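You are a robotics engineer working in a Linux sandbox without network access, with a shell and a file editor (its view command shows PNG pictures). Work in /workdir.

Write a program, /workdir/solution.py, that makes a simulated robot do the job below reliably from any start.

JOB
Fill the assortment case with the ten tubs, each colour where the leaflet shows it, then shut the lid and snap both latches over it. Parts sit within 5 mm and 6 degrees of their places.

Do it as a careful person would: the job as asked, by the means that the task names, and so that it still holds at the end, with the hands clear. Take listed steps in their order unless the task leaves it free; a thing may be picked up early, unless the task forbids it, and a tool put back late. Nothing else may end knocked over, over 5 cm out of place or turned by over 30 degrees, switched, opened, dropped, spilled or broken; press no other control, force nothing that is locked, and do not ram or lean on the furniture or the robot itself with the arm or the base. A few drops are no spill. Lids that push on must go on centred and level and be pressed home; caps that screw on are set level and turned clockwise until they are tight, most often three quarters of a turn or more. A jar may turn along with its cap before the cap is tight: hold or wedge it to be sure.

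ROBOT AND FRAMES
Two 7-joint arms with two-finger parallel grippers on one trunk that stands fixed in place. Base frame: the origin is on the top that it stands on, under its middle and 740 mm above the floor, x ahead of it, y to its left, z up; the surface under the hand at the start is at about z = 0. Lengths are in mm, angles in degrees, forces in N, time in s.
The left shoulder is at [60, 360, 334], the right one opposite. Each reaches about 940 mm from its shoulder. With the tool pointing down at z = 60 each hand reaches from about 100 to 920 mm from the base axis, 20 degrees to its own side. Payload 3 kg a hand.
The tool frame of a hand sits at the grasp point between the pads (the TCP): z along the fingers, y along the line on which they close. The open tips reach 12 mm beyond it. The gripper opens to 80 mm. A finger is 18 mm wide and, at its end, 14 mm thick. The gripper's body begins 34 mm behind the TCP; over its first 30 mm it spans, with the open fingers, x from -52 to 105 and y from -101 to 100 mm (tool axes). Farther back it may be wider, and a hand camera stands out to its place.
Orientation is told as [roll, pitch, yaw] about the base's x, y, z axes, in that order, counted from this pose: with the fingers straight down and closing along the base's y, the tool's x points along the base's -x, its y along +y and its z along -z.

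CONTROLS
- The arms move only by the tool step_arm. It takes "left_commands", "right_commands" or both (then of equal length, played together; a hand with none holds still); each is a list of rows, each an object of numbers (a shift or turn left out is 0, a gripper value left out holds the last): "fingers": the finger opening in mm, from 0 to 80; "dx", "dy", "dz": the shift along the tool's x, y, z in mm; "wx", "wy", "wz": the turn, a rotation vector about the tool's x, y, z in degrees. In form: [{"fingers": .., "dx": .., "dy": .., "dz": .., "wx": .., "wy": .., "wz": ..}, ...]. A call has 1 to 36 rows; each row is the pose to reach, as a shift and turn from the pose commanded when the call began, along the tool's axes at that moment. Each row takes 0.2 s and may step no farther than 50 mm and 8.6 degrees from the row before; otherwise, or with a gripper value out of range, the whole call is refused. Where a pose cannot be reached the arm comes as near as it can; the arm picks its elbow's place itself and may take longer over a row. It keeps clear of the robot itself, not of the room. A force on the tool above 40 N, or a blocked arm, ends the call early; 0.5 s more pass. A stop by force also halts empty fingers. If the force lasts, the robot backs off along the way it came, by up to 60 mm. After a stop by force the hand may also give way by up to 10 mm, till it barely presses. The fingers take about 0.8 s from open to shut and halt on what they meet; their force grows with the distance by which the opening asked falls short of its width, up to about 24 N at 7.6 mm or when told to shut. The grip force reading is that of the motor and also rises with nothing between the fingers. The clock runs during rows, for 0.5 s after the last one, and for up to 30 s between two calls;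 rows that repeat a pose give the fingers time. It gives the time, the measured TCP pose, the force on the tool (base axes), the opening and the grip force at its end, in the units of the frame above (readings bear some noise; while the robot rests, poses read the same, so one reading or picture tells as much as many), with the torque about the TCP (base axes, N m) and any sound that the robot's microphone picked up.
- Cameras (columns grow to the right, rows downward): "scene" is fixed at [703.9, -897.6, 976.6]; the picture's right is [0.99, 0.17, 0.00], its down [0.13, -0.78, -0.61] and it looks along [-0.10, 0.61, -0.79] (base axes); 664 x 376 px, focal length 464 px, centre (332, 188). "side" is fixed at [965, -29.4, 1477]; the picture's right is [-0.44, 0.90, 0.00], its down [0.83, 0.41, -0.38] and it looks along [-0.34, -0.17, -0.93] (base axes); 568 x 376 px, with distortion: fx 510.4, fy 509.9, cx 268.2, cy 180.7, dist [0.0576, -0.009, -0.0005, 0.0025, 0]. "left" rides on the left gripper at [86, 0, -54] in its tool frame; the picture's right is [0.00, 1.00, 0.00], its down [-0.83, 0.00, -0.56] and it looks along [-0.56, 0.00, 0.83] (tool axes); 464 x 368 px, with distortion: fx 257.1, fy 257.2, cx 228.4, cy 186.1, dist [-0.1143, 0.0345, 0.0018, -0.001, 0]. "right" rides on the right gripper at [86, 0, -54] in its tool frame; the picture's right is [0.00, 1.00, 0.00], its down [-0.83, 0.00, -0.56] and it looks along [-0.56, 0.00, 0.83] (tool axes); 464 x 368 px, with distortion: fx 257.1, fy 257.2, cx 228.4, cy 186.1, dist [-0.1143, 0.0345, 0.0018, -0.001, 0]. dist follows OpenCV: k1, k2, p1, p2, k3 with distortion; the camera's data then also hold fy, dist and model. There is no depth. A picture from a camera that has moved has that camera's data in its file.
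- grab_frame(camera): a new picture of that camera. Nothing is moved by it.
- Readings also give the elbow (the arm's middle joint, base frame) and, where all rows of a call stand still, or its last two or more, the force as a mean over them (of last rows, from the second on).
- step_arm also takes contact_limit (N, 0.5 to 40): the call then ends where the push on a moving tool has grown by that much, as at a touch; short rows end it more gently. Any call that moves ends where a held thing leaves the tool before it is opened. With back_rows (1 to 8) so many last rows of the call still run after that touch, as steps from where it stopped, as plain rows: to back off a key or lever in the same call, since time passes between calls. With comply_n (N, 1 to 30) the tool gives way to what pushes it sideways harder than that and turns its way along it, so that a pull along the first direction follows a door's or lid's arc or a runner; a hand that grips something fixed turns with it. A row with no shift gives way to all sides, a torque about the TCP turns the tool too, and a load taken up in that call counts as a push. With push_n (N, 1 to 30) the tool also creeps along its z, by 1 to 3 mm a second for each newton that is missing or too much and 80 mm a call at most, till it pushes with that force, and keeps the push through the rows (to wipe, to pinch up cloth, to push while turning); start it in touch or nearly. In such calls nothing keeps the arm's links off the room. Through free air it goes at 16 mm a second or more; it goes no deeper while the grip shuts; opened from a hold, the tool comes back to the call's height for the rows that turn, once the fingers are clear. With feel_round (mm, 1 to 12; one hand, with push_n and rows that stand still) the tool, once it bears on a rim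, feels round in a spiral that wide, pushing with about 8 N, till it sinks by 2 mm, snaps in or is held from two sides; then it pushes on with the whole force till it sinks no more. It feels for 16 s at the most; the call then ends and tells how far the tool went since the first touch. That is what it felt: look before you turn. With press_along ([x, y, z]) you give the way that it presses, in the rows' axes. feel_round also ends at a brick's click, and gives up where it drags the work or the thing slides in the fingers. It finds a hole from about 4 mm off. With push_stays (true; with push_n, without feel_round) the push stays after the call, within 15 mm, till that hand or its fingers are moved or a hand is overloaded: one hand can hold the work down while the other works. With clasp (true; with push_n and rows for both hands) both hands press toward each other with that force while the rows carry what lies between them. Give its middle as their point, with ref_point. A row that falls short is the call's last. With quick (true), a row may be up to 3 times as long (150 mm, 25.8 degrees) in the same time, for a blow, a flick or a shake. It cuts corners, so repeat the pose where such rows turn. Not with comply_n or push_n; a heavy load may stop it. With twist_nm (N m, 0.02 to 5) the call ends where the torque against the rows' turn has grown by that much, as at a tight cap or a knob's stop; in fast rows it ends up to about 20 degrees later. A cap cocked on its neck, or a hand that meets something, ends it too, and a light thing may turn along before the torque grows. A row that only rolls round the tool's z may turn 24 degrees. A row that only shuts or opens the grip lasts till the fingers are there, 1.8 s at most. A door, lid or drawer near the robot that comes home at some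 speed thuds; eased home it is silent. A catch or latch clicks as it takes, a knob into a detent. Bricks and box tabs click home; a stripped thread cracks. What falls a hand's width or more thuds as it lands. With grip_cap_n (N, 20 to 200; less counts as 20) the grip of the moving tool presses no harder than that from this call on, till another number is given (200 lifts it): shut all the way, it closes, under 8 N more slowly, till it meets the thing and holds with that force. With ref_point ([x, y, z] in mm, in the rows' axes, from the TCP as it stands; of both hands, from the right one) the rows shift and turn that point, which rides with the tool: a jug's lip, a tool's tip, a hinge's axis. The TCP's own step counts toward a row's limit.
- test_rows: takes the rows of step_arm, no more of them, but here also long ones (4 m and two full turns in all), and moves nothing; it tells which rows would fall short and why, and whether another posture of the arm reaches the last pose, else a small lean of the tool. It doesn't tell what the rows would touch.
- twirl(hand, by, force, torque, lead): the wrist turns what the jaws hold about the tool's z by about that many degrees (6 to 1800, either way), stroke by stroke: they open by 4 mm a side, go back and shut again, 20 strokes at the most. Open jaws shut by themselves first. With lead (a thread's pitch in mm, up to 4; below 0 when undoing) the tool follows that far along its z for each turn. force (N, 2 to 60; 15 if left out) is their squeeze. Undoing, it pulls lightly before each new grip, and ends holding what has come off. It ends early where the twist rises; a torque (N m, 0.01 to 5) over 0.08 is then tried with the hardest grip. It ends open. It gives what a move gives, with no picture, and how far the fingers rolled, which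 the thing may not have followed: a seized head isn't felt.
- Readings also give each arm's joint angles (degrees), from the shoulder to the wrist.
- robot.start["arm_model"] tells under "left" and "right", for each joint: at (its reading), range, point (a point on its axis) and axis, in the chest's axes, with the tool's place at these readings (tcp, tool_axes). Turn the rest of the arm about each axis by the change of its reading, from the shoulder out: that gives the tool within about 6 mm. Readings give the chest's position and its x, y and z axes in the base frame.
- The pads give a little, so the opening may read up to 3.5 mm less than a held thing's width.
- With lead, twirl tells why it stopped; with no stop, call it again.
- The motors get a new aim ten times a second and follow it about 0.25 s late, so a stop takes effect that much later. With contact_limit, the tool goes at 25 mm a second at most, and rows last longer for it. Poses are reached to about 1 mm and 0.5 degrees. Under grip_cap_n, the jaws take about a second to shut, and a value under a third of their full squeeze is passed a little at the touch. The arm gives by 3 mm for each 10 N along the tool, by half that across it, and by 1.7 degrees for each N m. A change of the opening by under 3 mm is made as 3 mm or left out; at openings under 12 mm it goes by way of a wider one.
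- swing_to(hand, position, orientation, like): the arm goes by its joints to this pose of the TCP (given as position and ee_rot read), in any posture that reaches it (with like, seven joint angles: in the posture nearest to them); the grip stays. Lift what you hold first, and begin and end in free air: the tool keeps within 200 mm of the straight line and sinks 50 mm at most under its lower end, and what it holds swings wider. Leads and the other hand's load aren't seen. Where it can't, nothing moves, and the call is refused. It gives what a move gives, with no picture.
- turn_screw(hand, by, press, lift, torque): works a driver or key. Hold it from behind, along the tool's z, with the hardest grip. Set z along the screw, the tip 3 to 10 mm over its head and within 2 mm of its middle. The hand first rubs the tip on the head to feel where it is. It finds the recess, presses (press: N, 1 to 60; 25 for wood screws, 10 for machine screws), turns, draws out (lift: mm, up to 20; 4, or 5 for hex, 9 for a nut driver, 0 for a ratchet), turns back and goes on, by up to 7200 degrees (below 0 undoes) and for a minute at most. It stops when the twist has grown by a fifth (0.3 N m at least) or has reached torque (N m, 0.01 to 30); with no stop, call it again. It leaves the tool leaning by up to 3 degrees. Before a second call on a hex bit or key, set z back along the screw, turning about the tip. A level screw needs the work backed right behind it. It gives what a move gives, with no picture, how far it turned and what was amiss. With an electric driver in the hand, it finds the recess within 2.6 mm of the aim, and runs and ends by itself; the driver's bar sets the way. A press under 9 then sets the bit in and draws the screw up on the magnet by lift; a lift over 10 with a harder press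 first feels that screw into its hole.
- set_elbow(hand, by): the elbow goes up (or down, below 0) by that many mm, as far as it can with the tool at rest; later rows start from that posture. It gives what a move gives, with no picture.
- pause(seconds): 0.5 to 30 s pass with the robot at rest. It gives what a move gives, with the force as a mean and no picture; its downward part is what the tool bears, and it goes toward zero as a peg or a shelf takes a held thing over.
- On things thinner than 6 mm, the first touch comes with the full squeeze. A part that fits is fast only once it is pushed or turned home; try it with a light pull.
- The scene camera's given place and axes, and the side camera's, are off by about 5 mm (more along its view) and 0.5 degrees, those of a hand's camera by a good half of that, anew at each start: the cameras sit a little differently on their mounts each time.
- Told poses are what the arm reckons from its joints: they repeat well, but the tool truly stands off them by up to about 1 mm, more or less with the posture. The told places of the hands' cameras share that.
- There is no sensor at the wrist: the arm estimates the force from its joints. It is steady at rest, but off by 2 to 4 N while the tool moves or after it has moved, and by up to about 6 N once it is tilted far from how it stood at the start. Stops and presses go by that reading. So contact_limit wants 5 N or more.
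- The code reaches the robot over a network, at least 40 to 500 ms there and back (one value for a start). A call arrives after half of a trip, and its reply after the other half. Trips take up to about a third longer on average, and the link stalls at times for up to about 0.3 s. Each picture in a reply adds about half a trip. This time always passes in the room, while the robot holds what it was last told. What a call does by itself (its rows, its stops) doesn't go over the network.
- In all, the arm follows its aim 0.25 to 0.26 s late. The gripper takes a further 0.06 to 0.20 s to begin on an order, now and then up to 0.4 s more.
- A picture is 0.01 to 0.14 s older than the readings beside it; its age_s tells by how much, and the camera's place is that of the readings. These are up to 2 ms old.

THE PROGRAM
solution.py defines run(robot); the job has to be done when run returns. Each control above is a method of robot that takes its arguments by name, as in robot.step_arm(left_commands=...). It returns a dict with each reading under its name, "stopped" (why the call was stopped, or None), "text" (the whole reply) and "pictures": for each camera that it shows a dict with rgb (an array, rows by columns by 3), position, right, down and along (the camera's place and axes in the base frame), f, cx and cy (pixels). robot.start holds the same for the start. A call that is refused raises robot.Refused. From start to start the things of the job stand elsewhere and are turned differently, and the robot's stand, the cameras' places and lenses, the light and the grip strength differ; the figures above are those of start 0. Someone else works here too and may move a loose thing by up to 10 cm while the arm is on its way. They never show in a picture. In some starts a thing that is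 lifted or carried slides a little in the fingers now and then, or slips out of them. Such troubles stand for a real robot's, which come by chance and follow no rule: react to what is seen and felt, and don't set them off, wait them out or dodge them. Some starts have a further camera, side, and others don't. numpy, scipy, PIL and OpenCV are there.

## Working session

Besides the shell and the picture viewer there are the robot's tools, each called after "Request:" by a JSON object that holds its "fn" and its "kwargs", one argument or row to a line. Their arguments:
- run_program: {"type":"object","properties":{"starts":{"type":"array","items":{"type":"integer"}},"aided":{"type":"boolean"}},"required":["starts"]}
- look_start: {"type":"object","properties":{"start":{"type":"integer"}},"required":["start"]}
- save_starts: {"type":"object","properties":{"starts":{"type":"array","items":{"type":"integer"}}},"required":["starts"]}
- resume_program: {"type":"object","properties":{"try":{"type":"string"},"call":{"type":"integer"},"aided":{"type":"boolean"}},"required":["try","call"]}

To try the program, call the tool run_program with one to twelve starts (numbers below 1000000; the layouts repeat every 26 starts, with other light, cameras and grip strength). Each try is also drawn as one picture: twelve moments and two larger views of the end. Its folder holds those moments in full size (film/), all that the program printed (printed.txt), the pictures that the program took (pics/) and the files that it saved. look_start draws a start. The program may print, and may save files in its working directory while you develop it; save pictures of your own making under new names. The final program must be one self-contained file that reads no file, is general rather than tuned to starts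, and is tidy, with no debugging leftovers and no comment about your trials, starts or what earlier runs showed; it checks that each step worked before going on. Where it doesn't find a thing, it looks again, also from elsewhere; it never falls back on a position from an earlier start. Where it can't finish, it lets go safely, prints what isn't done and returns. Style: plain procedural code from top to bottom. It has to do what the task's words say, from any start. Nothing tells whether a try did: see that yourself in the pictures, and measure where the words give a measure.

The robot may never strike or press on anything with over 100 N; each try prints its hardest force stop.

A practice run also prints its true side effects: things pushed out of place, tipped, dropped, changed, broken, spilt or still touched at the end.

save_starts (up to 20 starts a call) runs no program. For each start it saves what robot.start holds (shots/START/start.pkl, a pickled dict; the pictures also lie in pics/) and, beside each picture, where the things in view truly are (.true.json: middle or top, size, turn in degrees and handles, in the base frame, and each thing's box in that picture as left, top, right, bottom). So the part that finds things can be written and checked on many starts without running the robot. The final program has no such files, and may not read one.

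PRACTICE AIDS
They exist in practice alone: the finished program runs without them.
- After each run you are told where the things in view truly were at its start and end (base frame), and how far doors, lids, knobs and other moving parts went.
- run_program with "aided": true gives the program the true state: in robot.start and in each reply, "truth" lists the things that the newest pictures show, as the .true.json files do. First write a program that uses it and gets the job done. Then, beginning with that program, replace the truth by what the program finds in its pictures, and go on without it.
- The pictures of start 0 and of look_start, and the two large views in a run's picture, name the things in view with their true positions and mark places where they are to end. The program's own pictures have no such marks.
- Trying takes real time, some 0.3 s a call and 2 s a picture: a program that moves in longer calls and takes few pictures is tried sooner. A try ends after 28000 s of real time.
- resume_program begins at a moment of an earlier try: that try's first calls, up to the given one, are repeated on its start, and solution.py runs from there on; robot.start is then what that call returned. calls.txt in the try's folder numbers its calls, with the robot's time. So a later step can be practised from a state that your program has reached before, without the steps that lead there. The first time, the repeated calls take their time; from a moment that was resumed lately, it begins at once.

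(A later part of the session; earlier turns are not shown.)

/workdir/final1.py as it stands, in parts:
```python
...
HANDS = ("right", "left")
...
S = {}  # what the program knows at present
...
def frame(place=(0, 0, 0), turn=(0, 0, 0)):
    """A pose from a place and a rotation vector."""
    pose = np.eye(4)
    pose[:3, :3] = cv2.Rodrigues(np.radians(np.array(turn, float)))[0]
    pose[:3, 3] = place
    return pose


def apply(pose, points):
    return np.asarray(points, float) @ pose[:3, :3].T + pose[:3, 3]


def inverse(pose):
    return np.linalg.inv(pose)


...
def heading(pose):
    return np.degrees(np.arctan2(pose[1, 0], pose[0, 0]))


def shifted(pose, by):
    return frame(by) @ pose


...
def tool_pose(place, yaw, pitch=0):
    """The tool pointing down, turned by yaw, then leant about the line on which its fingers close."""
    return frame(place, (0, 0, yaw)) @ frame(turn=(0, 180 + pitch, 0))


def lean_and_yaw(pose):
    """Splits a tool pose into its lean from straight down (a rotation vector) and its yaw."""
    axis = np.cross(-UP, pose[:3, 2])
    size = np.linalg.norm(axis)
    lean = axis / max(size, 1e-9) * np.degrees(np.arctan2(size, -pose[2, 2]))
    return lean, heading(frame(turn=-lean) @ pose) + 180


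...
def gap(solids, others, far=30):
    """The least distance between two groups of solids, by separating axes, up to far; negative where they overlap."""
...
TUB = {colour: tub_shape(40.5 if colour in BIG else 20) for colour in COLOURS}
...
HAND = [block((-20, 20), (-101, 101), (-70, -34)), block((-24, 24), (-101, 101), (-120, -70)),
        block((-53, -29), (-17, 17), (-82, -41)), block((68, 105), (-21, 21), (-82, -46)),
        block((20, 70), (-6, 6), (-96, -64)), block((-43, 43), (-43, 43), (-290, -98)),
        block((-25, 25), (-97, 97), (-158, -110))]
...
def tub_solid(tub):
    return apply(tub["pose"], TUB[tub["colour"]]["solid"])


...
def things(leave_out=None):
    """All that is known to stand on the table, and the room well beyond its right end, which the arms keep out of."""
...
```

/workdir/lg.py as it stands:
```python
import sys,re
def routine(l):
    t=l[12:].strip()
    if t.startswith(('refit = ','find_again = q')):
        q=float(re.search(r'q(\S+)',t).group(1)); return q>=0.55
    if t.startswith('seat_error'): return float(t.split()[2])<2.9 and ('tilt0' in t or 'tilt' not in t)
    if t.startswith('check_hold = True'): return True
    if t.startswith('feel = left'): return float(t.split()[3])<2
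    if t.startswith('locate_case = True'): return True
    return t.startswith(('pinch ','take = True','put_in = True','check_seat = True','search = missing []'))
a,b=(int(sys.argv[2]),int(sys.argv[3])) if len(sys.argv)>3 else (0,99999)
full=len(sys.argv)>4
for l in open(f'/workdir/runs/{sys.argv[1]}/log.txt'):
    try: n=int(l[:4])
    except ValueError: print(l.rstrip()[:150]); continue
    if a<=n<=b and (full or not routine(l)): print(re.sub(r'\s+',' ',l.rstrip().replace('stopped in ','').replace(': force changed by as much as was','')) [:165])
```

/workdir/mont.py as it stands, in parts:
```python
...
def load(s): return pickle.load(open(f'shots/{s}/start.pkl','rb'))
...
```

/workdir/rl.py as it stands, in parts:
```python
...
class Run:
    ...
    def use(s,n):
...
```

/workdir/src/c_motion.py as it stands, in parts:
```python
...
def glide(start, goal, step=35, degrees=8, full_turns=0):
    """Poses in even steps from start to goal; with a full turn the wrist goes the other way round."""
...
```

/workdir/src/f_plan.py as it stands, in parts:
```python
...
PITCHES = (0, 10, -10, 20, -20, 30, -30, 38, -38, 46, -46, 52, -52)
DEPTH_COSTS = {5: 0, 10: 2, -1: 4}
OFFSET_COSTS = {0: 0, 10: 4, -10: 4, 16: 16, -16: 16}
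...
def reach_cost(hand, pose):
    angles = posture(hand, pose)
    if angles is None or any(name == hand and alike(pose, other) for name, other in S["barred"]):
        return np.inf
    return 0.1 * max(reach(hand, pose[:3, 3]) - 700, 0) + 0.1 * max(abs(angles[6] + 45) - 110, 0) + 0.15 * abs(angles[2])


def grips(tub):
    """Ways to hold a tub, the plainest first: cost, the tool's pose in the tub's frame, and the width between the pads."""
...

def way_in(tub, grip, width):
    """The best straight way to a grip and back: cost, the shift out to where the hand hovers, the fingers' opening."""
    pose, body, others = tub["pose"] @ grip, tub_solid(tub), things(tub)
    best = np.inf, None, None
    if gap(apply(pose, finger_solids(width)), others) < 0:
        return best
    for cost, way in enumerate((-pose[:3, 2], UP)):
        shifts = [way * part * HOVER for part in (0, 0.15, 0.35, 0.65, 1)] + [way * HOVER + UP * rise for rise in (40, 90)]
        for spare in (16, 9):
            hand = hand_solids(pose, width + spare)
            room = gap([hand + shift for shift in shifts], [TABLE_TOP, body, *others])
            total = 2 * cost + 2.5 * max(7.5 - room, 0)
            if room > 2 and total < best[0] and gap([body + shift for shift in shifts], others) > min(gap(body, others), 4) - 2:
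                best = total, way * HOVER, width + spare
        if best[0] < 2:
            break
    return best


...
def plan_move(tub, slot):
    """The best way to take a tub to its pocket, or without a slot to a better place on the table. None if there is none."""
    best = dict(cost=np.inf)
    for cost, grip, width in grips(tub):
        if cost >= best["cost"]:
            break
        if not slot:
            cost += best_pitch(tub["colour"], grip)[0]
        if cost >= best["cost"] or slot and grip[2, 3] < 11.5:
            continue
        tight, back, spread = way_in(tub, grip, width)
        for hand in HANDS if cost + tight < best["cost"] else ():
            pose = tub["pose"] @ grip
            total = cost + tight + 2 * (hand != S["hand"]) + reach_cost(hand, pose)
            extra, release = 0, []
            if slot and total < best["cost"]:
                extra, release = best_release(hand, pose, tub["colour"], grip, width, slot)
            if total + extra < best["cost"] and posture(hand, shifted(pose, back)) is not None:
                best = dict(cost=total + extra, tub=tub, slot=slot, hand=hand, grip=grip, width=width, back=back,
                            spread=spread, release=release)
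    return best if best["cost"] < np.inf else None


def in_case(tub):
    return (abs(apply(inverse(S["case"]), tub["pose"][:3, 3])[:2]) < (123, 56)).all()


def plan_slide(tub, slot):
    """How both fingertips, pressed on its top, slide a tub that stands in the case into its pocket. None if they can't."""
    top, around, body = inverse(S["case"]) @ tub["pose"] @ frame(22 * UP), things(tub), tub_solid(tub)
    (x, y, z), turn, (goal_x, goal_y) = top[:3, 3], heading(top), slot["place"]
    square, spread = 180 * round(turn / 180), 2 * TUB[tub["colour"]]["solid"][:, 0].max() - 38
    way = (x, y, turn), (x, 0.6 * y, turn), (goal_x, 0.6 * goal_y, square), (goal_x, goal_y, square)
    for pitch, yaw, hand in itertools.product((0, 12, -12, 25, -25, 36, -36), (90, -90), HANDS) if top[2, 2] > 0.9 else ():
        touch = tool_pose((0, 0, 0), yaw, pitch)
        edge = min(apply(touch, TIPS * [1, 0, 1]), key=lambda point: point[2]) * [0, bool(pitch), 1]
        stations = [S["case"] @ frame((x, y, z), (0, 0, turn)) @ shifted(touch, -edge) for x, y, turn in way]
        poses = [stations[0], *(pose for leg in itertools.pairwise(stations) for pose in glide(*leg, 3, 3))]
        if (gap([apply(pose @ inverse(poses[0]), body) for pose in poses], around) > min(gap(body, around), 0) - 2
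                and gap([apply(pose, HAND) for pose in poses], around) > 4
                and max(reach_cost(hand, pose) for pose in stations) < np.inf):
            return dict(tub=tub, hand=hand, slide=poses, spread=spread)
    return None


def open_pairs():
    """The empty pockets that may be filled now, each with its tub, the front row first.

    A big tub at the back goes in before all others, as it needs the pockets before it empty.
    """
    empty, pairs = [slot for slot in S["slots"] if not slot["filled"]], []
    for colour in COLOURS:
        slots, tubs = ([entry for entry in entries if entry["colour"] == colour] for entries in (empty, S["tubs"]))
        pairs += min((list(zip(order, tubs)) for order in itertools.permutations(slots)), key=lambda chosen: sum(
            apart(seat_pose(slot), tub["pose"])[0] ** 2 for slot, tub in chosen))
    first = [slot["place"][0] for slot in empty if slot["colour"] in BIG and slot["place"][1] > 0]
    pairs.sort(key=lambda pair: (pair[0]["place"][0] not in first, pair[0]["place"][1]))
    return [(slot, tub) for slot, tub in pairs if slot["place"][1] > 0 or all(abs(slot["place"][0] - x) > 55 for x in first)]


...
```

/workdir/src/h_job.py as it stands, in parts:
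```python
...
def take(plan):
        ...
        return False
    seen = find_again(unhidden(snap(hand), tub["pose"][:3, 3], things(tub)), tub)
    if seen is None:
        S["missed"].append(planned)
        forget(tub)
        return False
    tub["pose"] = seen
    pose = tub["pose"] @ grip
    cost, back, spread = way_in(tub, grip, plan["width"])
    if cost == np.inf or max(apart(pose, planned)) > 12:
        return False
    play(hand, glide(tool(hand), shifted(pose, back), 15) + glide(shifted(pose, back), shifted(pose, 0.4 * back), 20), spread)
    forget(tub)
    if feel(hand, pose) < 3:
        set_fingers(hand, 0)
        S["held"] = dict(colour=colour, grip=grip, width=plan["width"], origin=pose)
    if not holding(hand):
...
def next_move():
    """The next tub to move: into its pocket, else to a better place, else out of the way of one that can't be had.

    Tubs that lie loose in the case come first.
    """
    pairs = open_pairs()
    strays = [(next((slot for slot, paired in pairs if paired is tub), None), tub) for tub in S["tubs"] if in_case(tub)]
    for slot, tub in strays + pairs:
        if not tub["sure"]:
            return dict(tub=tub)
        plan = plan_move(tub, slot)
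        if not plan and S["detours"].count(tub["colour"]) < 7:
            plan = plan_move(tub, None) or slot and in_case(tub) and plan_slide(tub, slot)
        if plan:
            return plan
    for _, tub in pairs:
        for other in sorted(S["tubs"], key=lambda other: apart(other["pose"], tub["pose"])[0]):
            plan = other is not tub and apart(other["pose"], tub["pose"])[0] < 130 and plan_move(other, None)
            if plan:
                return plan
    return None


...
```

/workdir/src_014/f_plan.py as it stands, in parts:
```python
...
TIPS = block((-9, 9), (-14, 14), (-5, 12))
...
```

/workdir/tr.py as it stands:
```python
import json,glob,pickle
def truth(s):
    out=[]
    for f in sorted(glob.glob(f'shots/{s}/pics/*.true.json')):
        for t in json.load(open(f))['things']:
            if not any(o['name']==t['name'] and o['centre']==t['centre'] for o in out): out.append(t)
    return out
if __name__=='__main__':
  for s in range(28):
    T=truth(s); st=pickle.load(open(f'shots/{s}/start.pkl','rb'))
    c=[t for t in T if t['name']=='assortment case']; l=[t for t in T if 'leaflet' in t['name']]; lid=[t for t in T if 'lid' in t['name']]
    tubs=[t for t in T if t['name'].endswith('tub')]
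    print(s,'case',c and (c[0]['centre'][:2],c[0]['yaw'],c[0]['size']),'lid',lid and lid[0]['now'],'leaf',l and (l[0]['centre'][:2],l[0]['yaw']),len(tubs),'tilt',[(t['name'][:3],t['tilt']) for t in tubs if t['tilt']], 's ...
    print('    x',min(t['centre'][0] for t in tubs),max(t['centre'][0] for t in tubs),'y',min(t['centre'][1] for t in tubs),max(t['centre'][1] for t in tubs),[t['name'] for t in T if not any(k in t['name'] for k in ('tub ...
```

```bash
cd /workdir; show(){ echo "== $1"; python3 lg.py $1 $2 $3 full | cut -c1-130 | head -9; }; show 017_start36 108 135; show 017_start44 68 92; show 030_start67 178 203;  show 025_start48 400 425; show 035_start83 172 196; sed -n 60,175p src/e_find.py
```

```text
== 017_start36
 109 155s check_hold = True w54.4 est[ 1.1 1.4 21.7] true[ 2.6 0.5 20.6]
 109 155s case_has_moved = True q0.24
 113 160s locate_case = True q0.92 case [ 501. -149.] 94.9 err[0.3 0.3] -0.1
 117 165s check_hold = True w54.4 est[ 1.1 1.4 21.7] true[ 1.8 0.3 20.4]
 119 167s STOP row 13 (right hand): the held thing left the tool; the commanded
 119 170s feel = left 4.5 F[-0.1 -0.1 0.8] low18
 120 171s put_in = False
 120 171s search_near [ 502. -229.8 138.3]
 130 184s search_near = missing [] orange [ 478.1 -231.8 27. ] tilt0 err[ 0.1 0.2 -1. ] tilt0
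== 017_start44
 74 120s check_hold = True w54.1 est[-0.2 0.1 21.8] true[ 0.2 0.1 21.7]
 74 120s case_has_moved = True q0.15
 77 124s locate_case = True q0.86 case [ 491.4 -174.9] 90.8 err[-0.8 -0.1] -0.2
 79 124s STOP row 5 (right hand): the held thing left the tool; the commanded
 79 124s heard thud
 79 126s travel = FAILED right [ 485.9 -257.1 118.5] at [ 541.8 -203.8 202.1] [ -9.4 16.6 26.7 116.5 -0.8 71. -15.8]
 79 126s put_in = False
 79 126s search_near [ 541.8 -203.8 202.1]
 88 137s search_near = missing [] orange [ 488.6 -201.3 49.2] tilt87 err[ 0.6 -0.3 0.2] tilt87
== 030_start67
 179 288s locate_case = True q0.94 case [ 505.1 -164.5] 14.9 err[ 0.8 -0.4] -0.1
 179 288s seat_error = 1.1 red q0.79 top[ 0.1 0.7 -0.2] true[ 0.7 -0.2 -0. ] z28 tilt0
 179 288s check_seat = True
 179 288s move_tub yellow [ 547.3 -421.1 33.1] tilt1 err[-0.7 -0.1 -0.9] tilt0 right cost8 w40 at[ 0. 0. 17.] -> [-61.5 -28. ]
 183 294s find_again = q0.99 moved[0.6 1.6] yellow [ 547.3 -420.6 33.3] tilt1 err[-0.7 0.4 -0.7] tilt0
 185 299s feel = left 0.8 F[ 1.2 -0.3 1.3]
 187 303s take = True w39.8
 188 303s check_hold = True w39.8 est[-2.9 0.7 15.7] true[-3.8 0.5 16.6]
 190 303s STOP row 9 (right hand): the held thing left the tool; the commanded
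== 025_start48
 401 628s locate_case = True q0.84 case [ 523.3 -168.3] 89.7 err[-1.3 -0. ] -0.3
 405 633s refit = q0.86 moved[-0.2 -3.7 -1.2][-4.4 1.2 0.2] blue [666.8 302.2 21.1] tilt4 err[-3.2 0.2 -0.9] tilt0
 407 638s feel = left 0.4 F[ 1.7 0.4 -0.2]
 409 643s take = True w39.7
 410 643s find_held = m260 slid[ 2.3 0.2 -1.2] 6deg
 410 643s check_hold = True w39.7 est[ 5.3 0.2 15.5] true[ 6.2 -0.7 14.9]
 412 643s STOP row 9 (left hand): the held thing left the tool; the commanded p
 412 646s put_in = False
 412 646s search_near [647.6 15.3 116. ]
== 035_start83
 172 281s search_near = missing [] yellow [ 582.4 -433.3 33.9] tilt1 err[ 0.4 -0.3 -0.1] tilt0
 172 281s move_tub yellow [501.5 201. 32.3] tilt1 err[ 0.5 1. -1.7] tilt0 right cost6 w40 at[ 0. 0. 17.] -> [-20.5 -28. ]
 176 290s find_again = q1.00 moved[0.6 0.5] yellow [501.3 200.7 32.7] tilt1 err[ 0.3 0.7 -1.3] tilt0
 178 296s feel = left 0.3 F[-0.4 -0.1 0.1]
 180 300s take = True w39.9
 181 300s check_hold = True w39.9 est[-2.5 0.5 15.3] true[-2.8 -0. 14.9]
 183 300s STOP row 6 (right hand): the held thing left the tool; the commanded
 183 300s heard thud right w0.0 g20.5 F[-0.9, 1.6, 0.2]
 183 303s put_in = False
            if merit > best:
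                best, found = merit, pose
    return found


def case_thing(pose, pics):
    """The case as refine takes it, in pictures without what hides its edges."""
    parts = [latch_solid(x, angle) for x, angle in S["latches"].items()] + list(lid_solids(S["lid"])[not S["lid"]:])
    hidden_by = [*apply(pose, parts), *(tub_solid(tub) for tub in S["tubs"])]
    shape, colour = (CASE_FRONT, "black") if S["lid"] else (SHUT_CASE, "solid")
    return shape, colour, pose, FLAT, [masked(pic, hidden_by) for pic in pics]


def match_tub(colour, pics, images, place):
    """Tries a tub upright, on each side and upside down near a place. Gives the best fit's quality and pose."""
    shape, fits = TUB[colour], []
    for n, rest in enumerate(RESTS):
        seeds = flat_seeds([place], range(0, 360, 15 if n in (1, 2) else 30)) @ rest
        pose = climb(shape, seeds, pics, colour, images, (6, 4, 3, 2), TUMBLE, (8, 4, 3, 1))[0]
        pose = refine([(shape, colour, pose, LOOSE, pics)], (3, 2, 2))[0][0]
        score = sum(fitness(shape, pose[None], pic, colour, image, 2)[0] for pic, image in zip(pics, images))
        lowest = np.sort(apply(pose, shape["solid"])[:, 2])
        if -8 < lowest[0] < 65:
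            unsteady = ramp(lowest[2] - lowest[0], 5, 15) + (pose[2, 2] < -0.5)
            fits.append((score * (1 - 0.05 * unsteady), quality(shape, pose, pics, colour), pose))
            if n == 0 and fits[0][1] > 0.8 and pose[2, 2] > 0.8:
                break
    return max(fits, key=lambda fit: fit[0])[1:] if fits else (0, None)


def colour_images(colour, pics, leave_out=None):
    """Where the pictures show a colour that nothing known accounts for."""
    known = [tub_solid(tub) for tub in S["tubs"] if tub["colour"] == colour and tub is not leave_out]
    known += [apply(seat_pose(slot), TUB[colour]["solid"]) for slot in S["slots"] if slot["filled"] and slot["colour"] == colour]
    if colour == "yellow":
        known += case_solids()[-2:]
    if S["leaflet"] is not None:
        known.append(apply(S["leaflet"], LEAFLET["corners"]))
    return [blanked(likeness(pic, colour), pic, known, grow=1) for pic in pics]


def find_tub(colour, pics, area):
    """The pose of the best-fitting tub of that colour in an area that isn't known yet, or None."""
    places = grid_over(area, 4, 48 if colour == "white" else 32).reshape(-1, 3)
    blobs = []
    for pic, image in zip(pics, colour_images(colour, pics)):
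        rims = cv2.findContours((image > 0.5).astype(np.uint8), cv2.RETR_EXTERNAL, cv2.CHAIN_APPROX_SIMPLE)[0]
        cv2.drawContours(image, rims, -1, 1, -1)
        scale = pic["focal"][0] / camera(pic)[2, 3]
        blobs.append(cv2.GaussianBlur(image, (0, 0), 16 * scale) - cv2.GaussianBlur(image, (0, 0), 45 * scale))
    votes = mean_over_views(pics, blobs, places, 0.3)
    best, found = 0.5, None
    for _ in range(6):
        if votes.max() < 0.12 or best > 0.75:
            break
        place = places[votes.argmax()] * [1, 1, 0] + 28 * UP
        votes[np.linalg.norm((places - place)[:, :2], axis=1) < 35] = 0
        views = showing(pics, place)
        if views:
            merit, pose = match_tub(colour, views, colour_images(colour, views), place)
            if merit > best:
                best, found = merit, pose
    return found


def missing_colours():
    """A colour for each empty pocket for which no tub is known."""
    wanted = [slot["colour"] for slot in S["slots"] if not slot["filled"]]
    for tub in S["tubs"] + [S["held"]] * bool(S["held"]):
        if tub["colour"] in wanted:
            wanted.remove(tub["colour"])
    return wanted


def find_missing(pics, area, close=False):
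    for colour in missing_colours():
        pose = find_tub(colour, pics, area)
        if pose is not None:
            S["tubs"].append(dict(colour=colour, pose=pose, sure=close or pose[2, 2] > 0.95))


def unhidden(pic, place, solids):
    """The picture without those of these solids that stand between the camera and a place."""
    far = 0.85 * apply(inverse(camera(pic)), place)
    sight = apply(camera(pic), np.vstack([rectangle((-1, 1), (-1, 1), 0), rectangle((-20, 20), (-20, 20), 0) + far]))
    return masked(pic, [solid for solid in solids if gap(sight, solid) < 0])


def find_near(pic, colour, expected, moves, about, spread):
    """A tub's pose where it is expected or after one of some moves in the axes of about, and how clearly it shows."""
    shape, poses = TUB[colour], np.tile(np.eye(4), (len(moves), 1, 1))

    def merit(poses):
        total, seen, _ = contrast(shape, poses, pic, colour, likeness(pic, colour), 4)
        return sharpness(shape, poses, pic) + 0.3 * (total - 0.3 * seen)

    poses[:, :3, :3], poses[:, :3, 3] = Rotation.from_rotvec(moves[:, 3:], degrees=True).as_matrix(), moves[:, :3]
    poses = about @ poses @ inverse(about) @ expected
    likely = poses[np.argsort(np.linalg.norm(moves * np.repeat((1, 0.5), 3), axis=1) - merit(poses))[:3]]
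    fits = np.array([refine([(shape, None, pose, spread, [pic])], (4, 2, 2))[0][0] for pose in (expected, *likely)])
    merits = merit(fits) + [20, 0, 0, 0]
    return fits[merits.argmax()], merits.max()


def find_held(pic, colour, grip):
    """The pose of the held tub, which may have slid or turned between the pads, and how clearly it shows."""
    across = abs(grip[:3, 1])
    return find_near(pic, colour, pic["tool"] @ inverse(grip), SLIPS, pic["tool"], np.r_[1.5 - 0.7 * across, 0.7 + 1.3 * across])


def find_again(pic, tub):
    """The pose of a known tub, which may have been shoved a little, or None if the picture doesn't show it there."""
    pose, merit = find_near(pic, tub["colour"], tub["pose"], SHOVES, frame(tub["pose"][:3, 3]), (1, 1, 0.6, 1.5, 1.5, 2))
    return pose if merit / 500 + quality(TUB[tub["colour"]], pose, [pic], tub["colour"]) > 0.64 else None
```

```bash
cd /workdir; python3 - <<'E'
p='src/f_plan.py'; s=open(p).read()
a=s.index('def plan_slide'); b=s.index('def open_pairs')
s=s[:a]+'''def upper_face(tub):
    """A level frame on a tub's upper face, with x along that side which runs most nearly along the case; and half that side."""
    pose, half = tub["pose"], TUB[tub["colour"]]["solid"].max(0)
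    up, along = abs(pose[2, :3]).argmax(), S["case"][:3, 0] @ pose[:3, :3]
    side = max({0, 1, 2} - {up}, key=lambda axis: abs(along[axis]))
    x, y, _ = pose[:3, side] * np.sign(along[side])
    return frame(pose[:3, 3] + pose[:3, up] * half[up] * np.sign(pose[2, up]), (0, 0, np.degrees(np.arctan2(y, x)))), half[side]


def slide_along(tub, way):
    """How both fingertips, pressed on a tub, slide its upper face through stations (x, y, heading in the case), or None."""
    (top, half), around, body = upper_face(tub), things(tub), tub_solid(tub)
    stations = [top, *(S["case"] @ frame((x, y, top[2, 3]), (0, 0, turn)) for x, y, turn in way)]
    for pitch, yaw in itertools.product((0, 12, -12, 25, -25, 36, -36), (90, -90)):
        touch = tool_pose((0, 0, 0), yaw, pitch)
        edge = min(apply(touch, TIPS * [1, 0, 1]), key=lambda point: point[2]) * [0, bool(pitch), 1]
        goals = [station @ shifted(touch, -edge) for station in stations]
        poses = [goals[0], *(pose for leg in itertools.pairwise(goals) for pose in glide(*leg, 3, 3))]
        if gap([apply(pose @ inverse(poses[0]), body) for pose in poses], around) < min(gap(body, around), 0) - 2:
            return None
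        for hand in HANDS if gap([apply(pose, HAND) for pose in poses], around) > 4 else ():
            if max(reach_cost(hand, pose) for pose in goals) < np.inf:
                return dict(tub=tub, hand=hand, slide=poses, spread=2 * half - 38)
    return None


def plan_slide(tub, slot):
    """How to slide a tub that can't be gripped in the case: upright into its pocket, else to where it can be gripped."""
    top = inverse(S["case"]) @ upper_face(tub)[0]
    (x, y, _), turn = top[:3, 3], heading(top)
    if slot and tub["pose"][2, 2] > 0.9 and S["detours"].count(tub["colour"]) < 4:
        goal_x, goal_y = slot["place"]
        if plan := slide_along(tub, [(x, 0.6 * y, turn), (goal_x, 0.6 * goal_y, 0), (goal_x, goal_y, 0)]):
            return plan
    goals = itertools.product(x + np.array([0, 6, -6, 12, -12, 18, -18, 30, -30, 50, -50]), (y, -8, 0), (turn, 0, 45, -45))
    for goal in sorted(goals, key=lambda goal: np.linalg.norm(np.subtract(goal, (x, y, turn)))):
        plan = slide_along(tub, [(goal[0], goal[1], turn), goal])
        if plan:
            before, tub["pose"] = tub["pose"], plan["slide"][-1] @ inverse(plan["slide"][0]) @ tub["pose"]
            then, tub["pose"] = plan_move(tub, None), before
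            if then:
                return plan
    return None


'''+s[b:]
s=s.replace("DEPTH_COSTS = {5: 0, 10: 2, -1: 4}","DEPTH_COSTS = {5: 0, 10: 2, -1: 4, -4: 25}")
open(p,'w').write(s)
p='src/h_job.py'; s=open(p).read()
s=s.replace('''        if not plan and S["detours"].count(tub["colour"]) < 7:
            plan = plan_move(tub, None) or slot and in_case(tub) and plan_slide(tub, slot)
        if plan:
            return plan
    for _, tub in pairs:
''','''        if not plan and S["detours"].count(tub["colour"]) < 9 and (in_case(tub) or not strays):
            plan = plan_move(tub, None) or in_case(tub) and plan_slide(tub, slot)
        if plan:
            return plan
    for _, tub in () if strays else pairs:
''')
open(p,'w').write(s)
E
cat > ts.py <<'E'
from rl import *
import types
model=pickle.load(open('shots/0/start.pkl','rb'))['arm_model']
def show(p):
    if not p: return p
    if 'slide' in p:
        a,b=(inverse(S['case'])@q for q in (p['slide'][0],p['slide'][-1]))
        return f"slide {p['tub']['colour']} {p['hand']} {a[:3,3]} -> {b[:3,3]} yaw {lean_and_yaw(a)[1]:.0f}->{lean_and_yaw(b)[1]:.0f} lean {lean_and_yaw(b)[0]} spread {p['spread']}"
    if 'grip' not in p: return 'study'
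    g=inverse(S['case'])@p['tub']['pose']@p['grip']
    return f"grip {p['tub']['colour']} {p['hand']} cost{p['cost']:.0f} at{p['grip'][:3,3]} tcp{g[:3,3]} lean{lean_and_yaw(g)[0]} spread{p['spread']} slot={p['slot'] and p['slot']['place']}"
cases=[('045_start87',307),('045_start88',121),('045_start89',160),('045_start90',126),('045_start90',224),('045_start91',218),('045_start92',234),('045_start87',122)]
for name,n in cases if len(sys.argv)<2 else [(sys.argv[1],int(sys.argv[2]))]:
    R=Run(name); R.use(min(k for k in R.states if k>n)); S['robot']=types.SimpleNamespace(start=dict(arm_model=model))
    for tub in S['tubs']:
        if in_case(tub):
            t=time.time(); top=inverse(S['case'])@upper_face(tub)[0]
            slot=next((s for s,p in open_pairs() if p is tub),None)
            plan=plan_move(tub,None) or plan_slide(tub,slot)
            print(name,n,tub['colour'],top[:3,3],f"{heading(top):.0f}",sum(s['filled'] for s in S['slots']),'|',show(plan),f"{time.time()-t:.0f}s")
            if plan and 'slide' in plan and tub['pose'][2,2]<.9:
                tub['pose']=plan["slide"][-1] @ inverse(plan["slide"][0]) @ tub["pose"]; print('      then',show(plan_move(tub,None)))
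E
python3 ts.py
```

```text
045_start87 307 red [104.8  24.5  58.5] 6 6 | slide red right [104.1  30.8  72.1] -> [74.1 30.8 72.1] yaw 96->96 lean [11.9  1.3 -0. ] spread 6.0 16s
      then grip red right cost88 at[-21. -10.   0.] tcp[75.5 14.6 57.2] lean[ 2.3 13.  -0. ] spread53.0 slot=None
045_start88 121 white [ 80.2 -19.   64.6] -4 1 | slide white right [ 80.4 -15.9  79.3] -> [76.4 -5.8 79.3] yaw 266->225 lean [ 17.7 -17.7   0. ] spread 43.0 67s
      then grip white left cost81 at[ 0.  22.5  0. ] tcp[74.3 -7.8 59.6] lean[23.2 20.  -0. ] spread60.0 slot=None
045_start89 160 white [48.4 -5.9 63.9] 23 1 | slide white right [48.4 -5.9 75.9] -> [48.4 -8.  75.9] yaw 113->113 lean [ 0.  0. -0.] spread 43.0 7s
      then grip white right cost105 at[16.  28.5  0. ] tcp[ 33.7 -14.3  65.4] lean[ 19.3 -40.2   0. ] spread53.0 slot=None
045_start90 126 white [78.4  1.2 64.4] 5 1 | slide white right [78.1  4.3 79.1] -> [76.2  3.4 79.1] yaw 275->315 lean [17.7 17.7 -0. ] spread 43.0 83s
      then grip white right cost79 at[10.  22.5  0. ] tcp[71.1 -5.8 59.7] lean[ 21.7 -19.    0. ] spread60.0 slot=None
045_start90 224 white [78.4  1.8 64.4] 5 2 | slide white right [78.1  4.9 79.1] -> [76.2  4.  79.1] yaw 275->315 lean [17.7 17.7 -0. ] spread 43.0 79s
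      then grip white right cost80 at[10.  22.5  0. ] tcp[71.1 -5.2 59.7] lean[ 21.7 -19.    0. ] spread60.0 slot=None
045_start90 224 yellow [-52.7 -28.4  47.5] 5 2 | slide yellow right [-52.7 -28.4  59.5] -> [-22.7 -28.4  59.5] yaw 95->95 lean [ 0.  0. -0.] spread 17.0 14s
      then grip yellow right cost69 at[-15.   0.   0.] tcp[-22.3 -28.1  42.5] lean[ 2.9 -5.2  0. ] spread64.0 slot=None
045_start91 218 yellow [-50.1 -27.5  47.9] 7 3 | slide yellow right [-50.1 -27.5  59.9] -> [-32.1 -27.5  59.9] yaw 97->97 lean [ 0.  0. -0.] spread 6.0 15s
      then grip yellow right cost83 at[-21.   0.   0.] tcp[-32.3 -27.5  48.9] lean[ 10.6 -10.4   0. ] spread53.0 slot=None
045_start92 234 white [ 67.2 -11.3  64.2] 7 1 | slide white right [66.5 -5.1 77.8] -> [62.7 -6.9 77.8] yaw 97->135 lean [ 8.5  8.5 -0. ] spread 43.0 91s
      then grip white right cost79 at[ 0.  22.5  0. ] tcp[ 67.  -11.2  59.2] lean[ 22.4 -19.5   0. ] spread60.0 slot=None
```

```bash
cd /workdir; python3 - <<'E'
p='src/f_plan.py'; s=open(p).read()
a=s.index('    goals = itertools.product(x + np.array'); b=s.index('def open_pairs')
s=s[:a]+'''    around, rated = things(tub), []
    for shift, (goal_y, goal_turn) in itertools.product((0, 9, -9, 18, -18, 30, -30, 50, -50), ((y, turn), (-5, 0), (-5, 48), (-5, -48))):
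        moved = dict(tub, pose=S["case"] @ frame((x + shift, goal_y, z), (0, 0, goal_turn)) @ inverse(S["case"] @ top) @ tub["pose"])
        if gap(tub_solid(moved), around) > min(gap(tub_solid(tub), around), 0) - 1:
            cost = min((cost + way_in(moved, grip, width, around)[0] for cost, grip, width in grips(moved) if cost < 11), default=np.inf)
            effort = 0.1 * np.linalg.norm((shift, goal_y - y, goal_turn - turn))
            rated.append((cost + effort, [(x + shift, goal_y, turn), (x + shift, goal_y, goal_turn)]))
    return next(filter(None, (slide_along(tub, way) for cost, way in sorted(rated) if cost < np.inf)), None)


'''+s[b:]
s=s.replace('''    (x, y, _), turn = top[:3, 3], heading(top)
''','''    (x, y, z), turn = top[:3, 3], heading(top)
''')
s=s.replace("def way_in(tub, grip, width):","def way_in(tub, grip, width, others):")
s=s.replace('''    pose, body, others = tub["pose"] @ grip, tub_solid(tub), things(tub)
    best = np.inf, None, None
''','''    pose, body, best = tub["pose"] @ grip, tub_solid(tub), (np.inf, None, None)
''')
s=s.replace('''    best = dict(cost=np.inf)
''','''    best, others = dict(cost=np.inf), things(tub)
''')
s=s.replace("tight, back, spread = way_in(tub, grip, width)","tight, back, spread = way_in(tub, grip, width, others)")
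open(p,'w').write(s)
p='src/h_job.py'; s=open(p).read()
s=s.replace('way_in(tub, grip, plan["width"])','way_in(tub, grip, plan["width"], things(tub))')
open(p,'w').write(s)
E
python3 ts.py; grep -n "way_in" *.py | grep -v "^solution\|^final1" | head
```

```text
045_start87 307 red [104.8  24.5  58.5] 6 6 | slide red right [104.1  30.8  72.1] -> [54.1 30.8 72.1] yaw 96->96 lean [11.9  1.3 -0. ] spread 6.0 3s
      then grip red right cost80 at[-21.   0.   0.] tcp[55.  24.3 59.5] lean[12.3 13.9 -0. ] spread60.0 slot=None
045_start88 121 white [ 80.2 -19.   64.6] -4 1 | slide white right [ 80.4 -15.9  79.3] -> [73.5 -2.9 79.3] yaw 266->222 lean [ 16.7 -18.6   0. ] spread 43.0 9s
      then grip white left cost81 at[ 0.  22.5  0. ] tcp[71.3 -4.8 59.6] lean[24.3 18.8 -0. ] spread60.0 slot=None
045_start89 160 white [48.4 -5.9 63.9] 23 1 | slide white right [47.2 -3.  78.6] -> [46.1 -2.9 78.6] yaw 293->318 lean [16.7 18.6 -0. ] spread 43.0 13s
      then grip white right cost80 at[ 0.  22.5  0. ] tcp[48.1 -4.9 59. ] lean[ 22.9 -17.2   0. ] spread60.0 slot=None
045_start90 126 white [78.4  1.2 64.4] 5 1 | slide white right [78.1  4.3 79.1] -> [71.7 -2.9 79.1] yaw 275->222 lean [ 16.7 -18.6   0. ] spread 43.0 10s
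      then grip white left cost82 at[ 0.  22.5  0. ] tcp[69.4 -4.8 59.4] lean[17.2 12.7 -0. ] spread60.0 slot=None
045_start90 224 white [78.4  1.8 64.4] 5 2 | slide white right [78.1  4.9 79.1] -> [71.7 -2.9 79.1] yaw 275->222 lean [ 16.7 -18.6   0. ] spread 43.0 9s
      then grip white left cost82 at[ 0.  22.5  0. ] tcp[69.5 -4.8 59.4] lean[17.2 12.7 -0. ] spread60.0 slot=None
045_start90 224 yellow [-52.7 -28.4  47.5] 5 2 | slide yellow right [-52.7 -28.4  59.5] -> [-22.7 -28.4  59.5] yaw 95->95 lean [ 0.  0. -0.] spread 17.0 3s
      then grip yellow right cost69 at[-15.   0.   0.] tcp[-22.3 -28.1  42.5] lean[ 2.9 -5.2  0. ] spread64.0 slot=None
045_start91 218 yellow [-50.1 -27.5  47.9] 7 3 | slide yellow right [-50.1 -27.5  59.9] -> [-20.1 -27.5  59.9] yaw 97->97 lean [ 0.  0. -0.] spread 6.0 4s
      then grip yellow left cost68 at[-21.   0.   0.] tcp[-20.3 -27.5  48.9] lean[  0.6 -11.7   0. ] spread60.0 slot=None
045_start92 234 white [ 67.2 -11.3  64.2] 7 1 | slide white right [66.8 -8.3 78.9] -> [69.5 -2.9 78.9] yaw 277->222 lean [ 16.7 -18.6   0. ] spread 43.0 11s
      then grip white left cost81 at[ 0.  28.5  0. ] tcp[67.2 -5.  65.2] lean[29.9 24.3 -0. ] spread60.0 slot=None
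```

```bash
cd /workdir; sed -i 's/way_in(tub, grip, width)/way_in(tub, grip, width, things(tub))/' tp.py; cat src/*.py > solution.py; echo "DROP = 1" >> solution.py; python3 -c "import ast;ast.parse(open('solution.py').read())"
```

```text
(no output)
```

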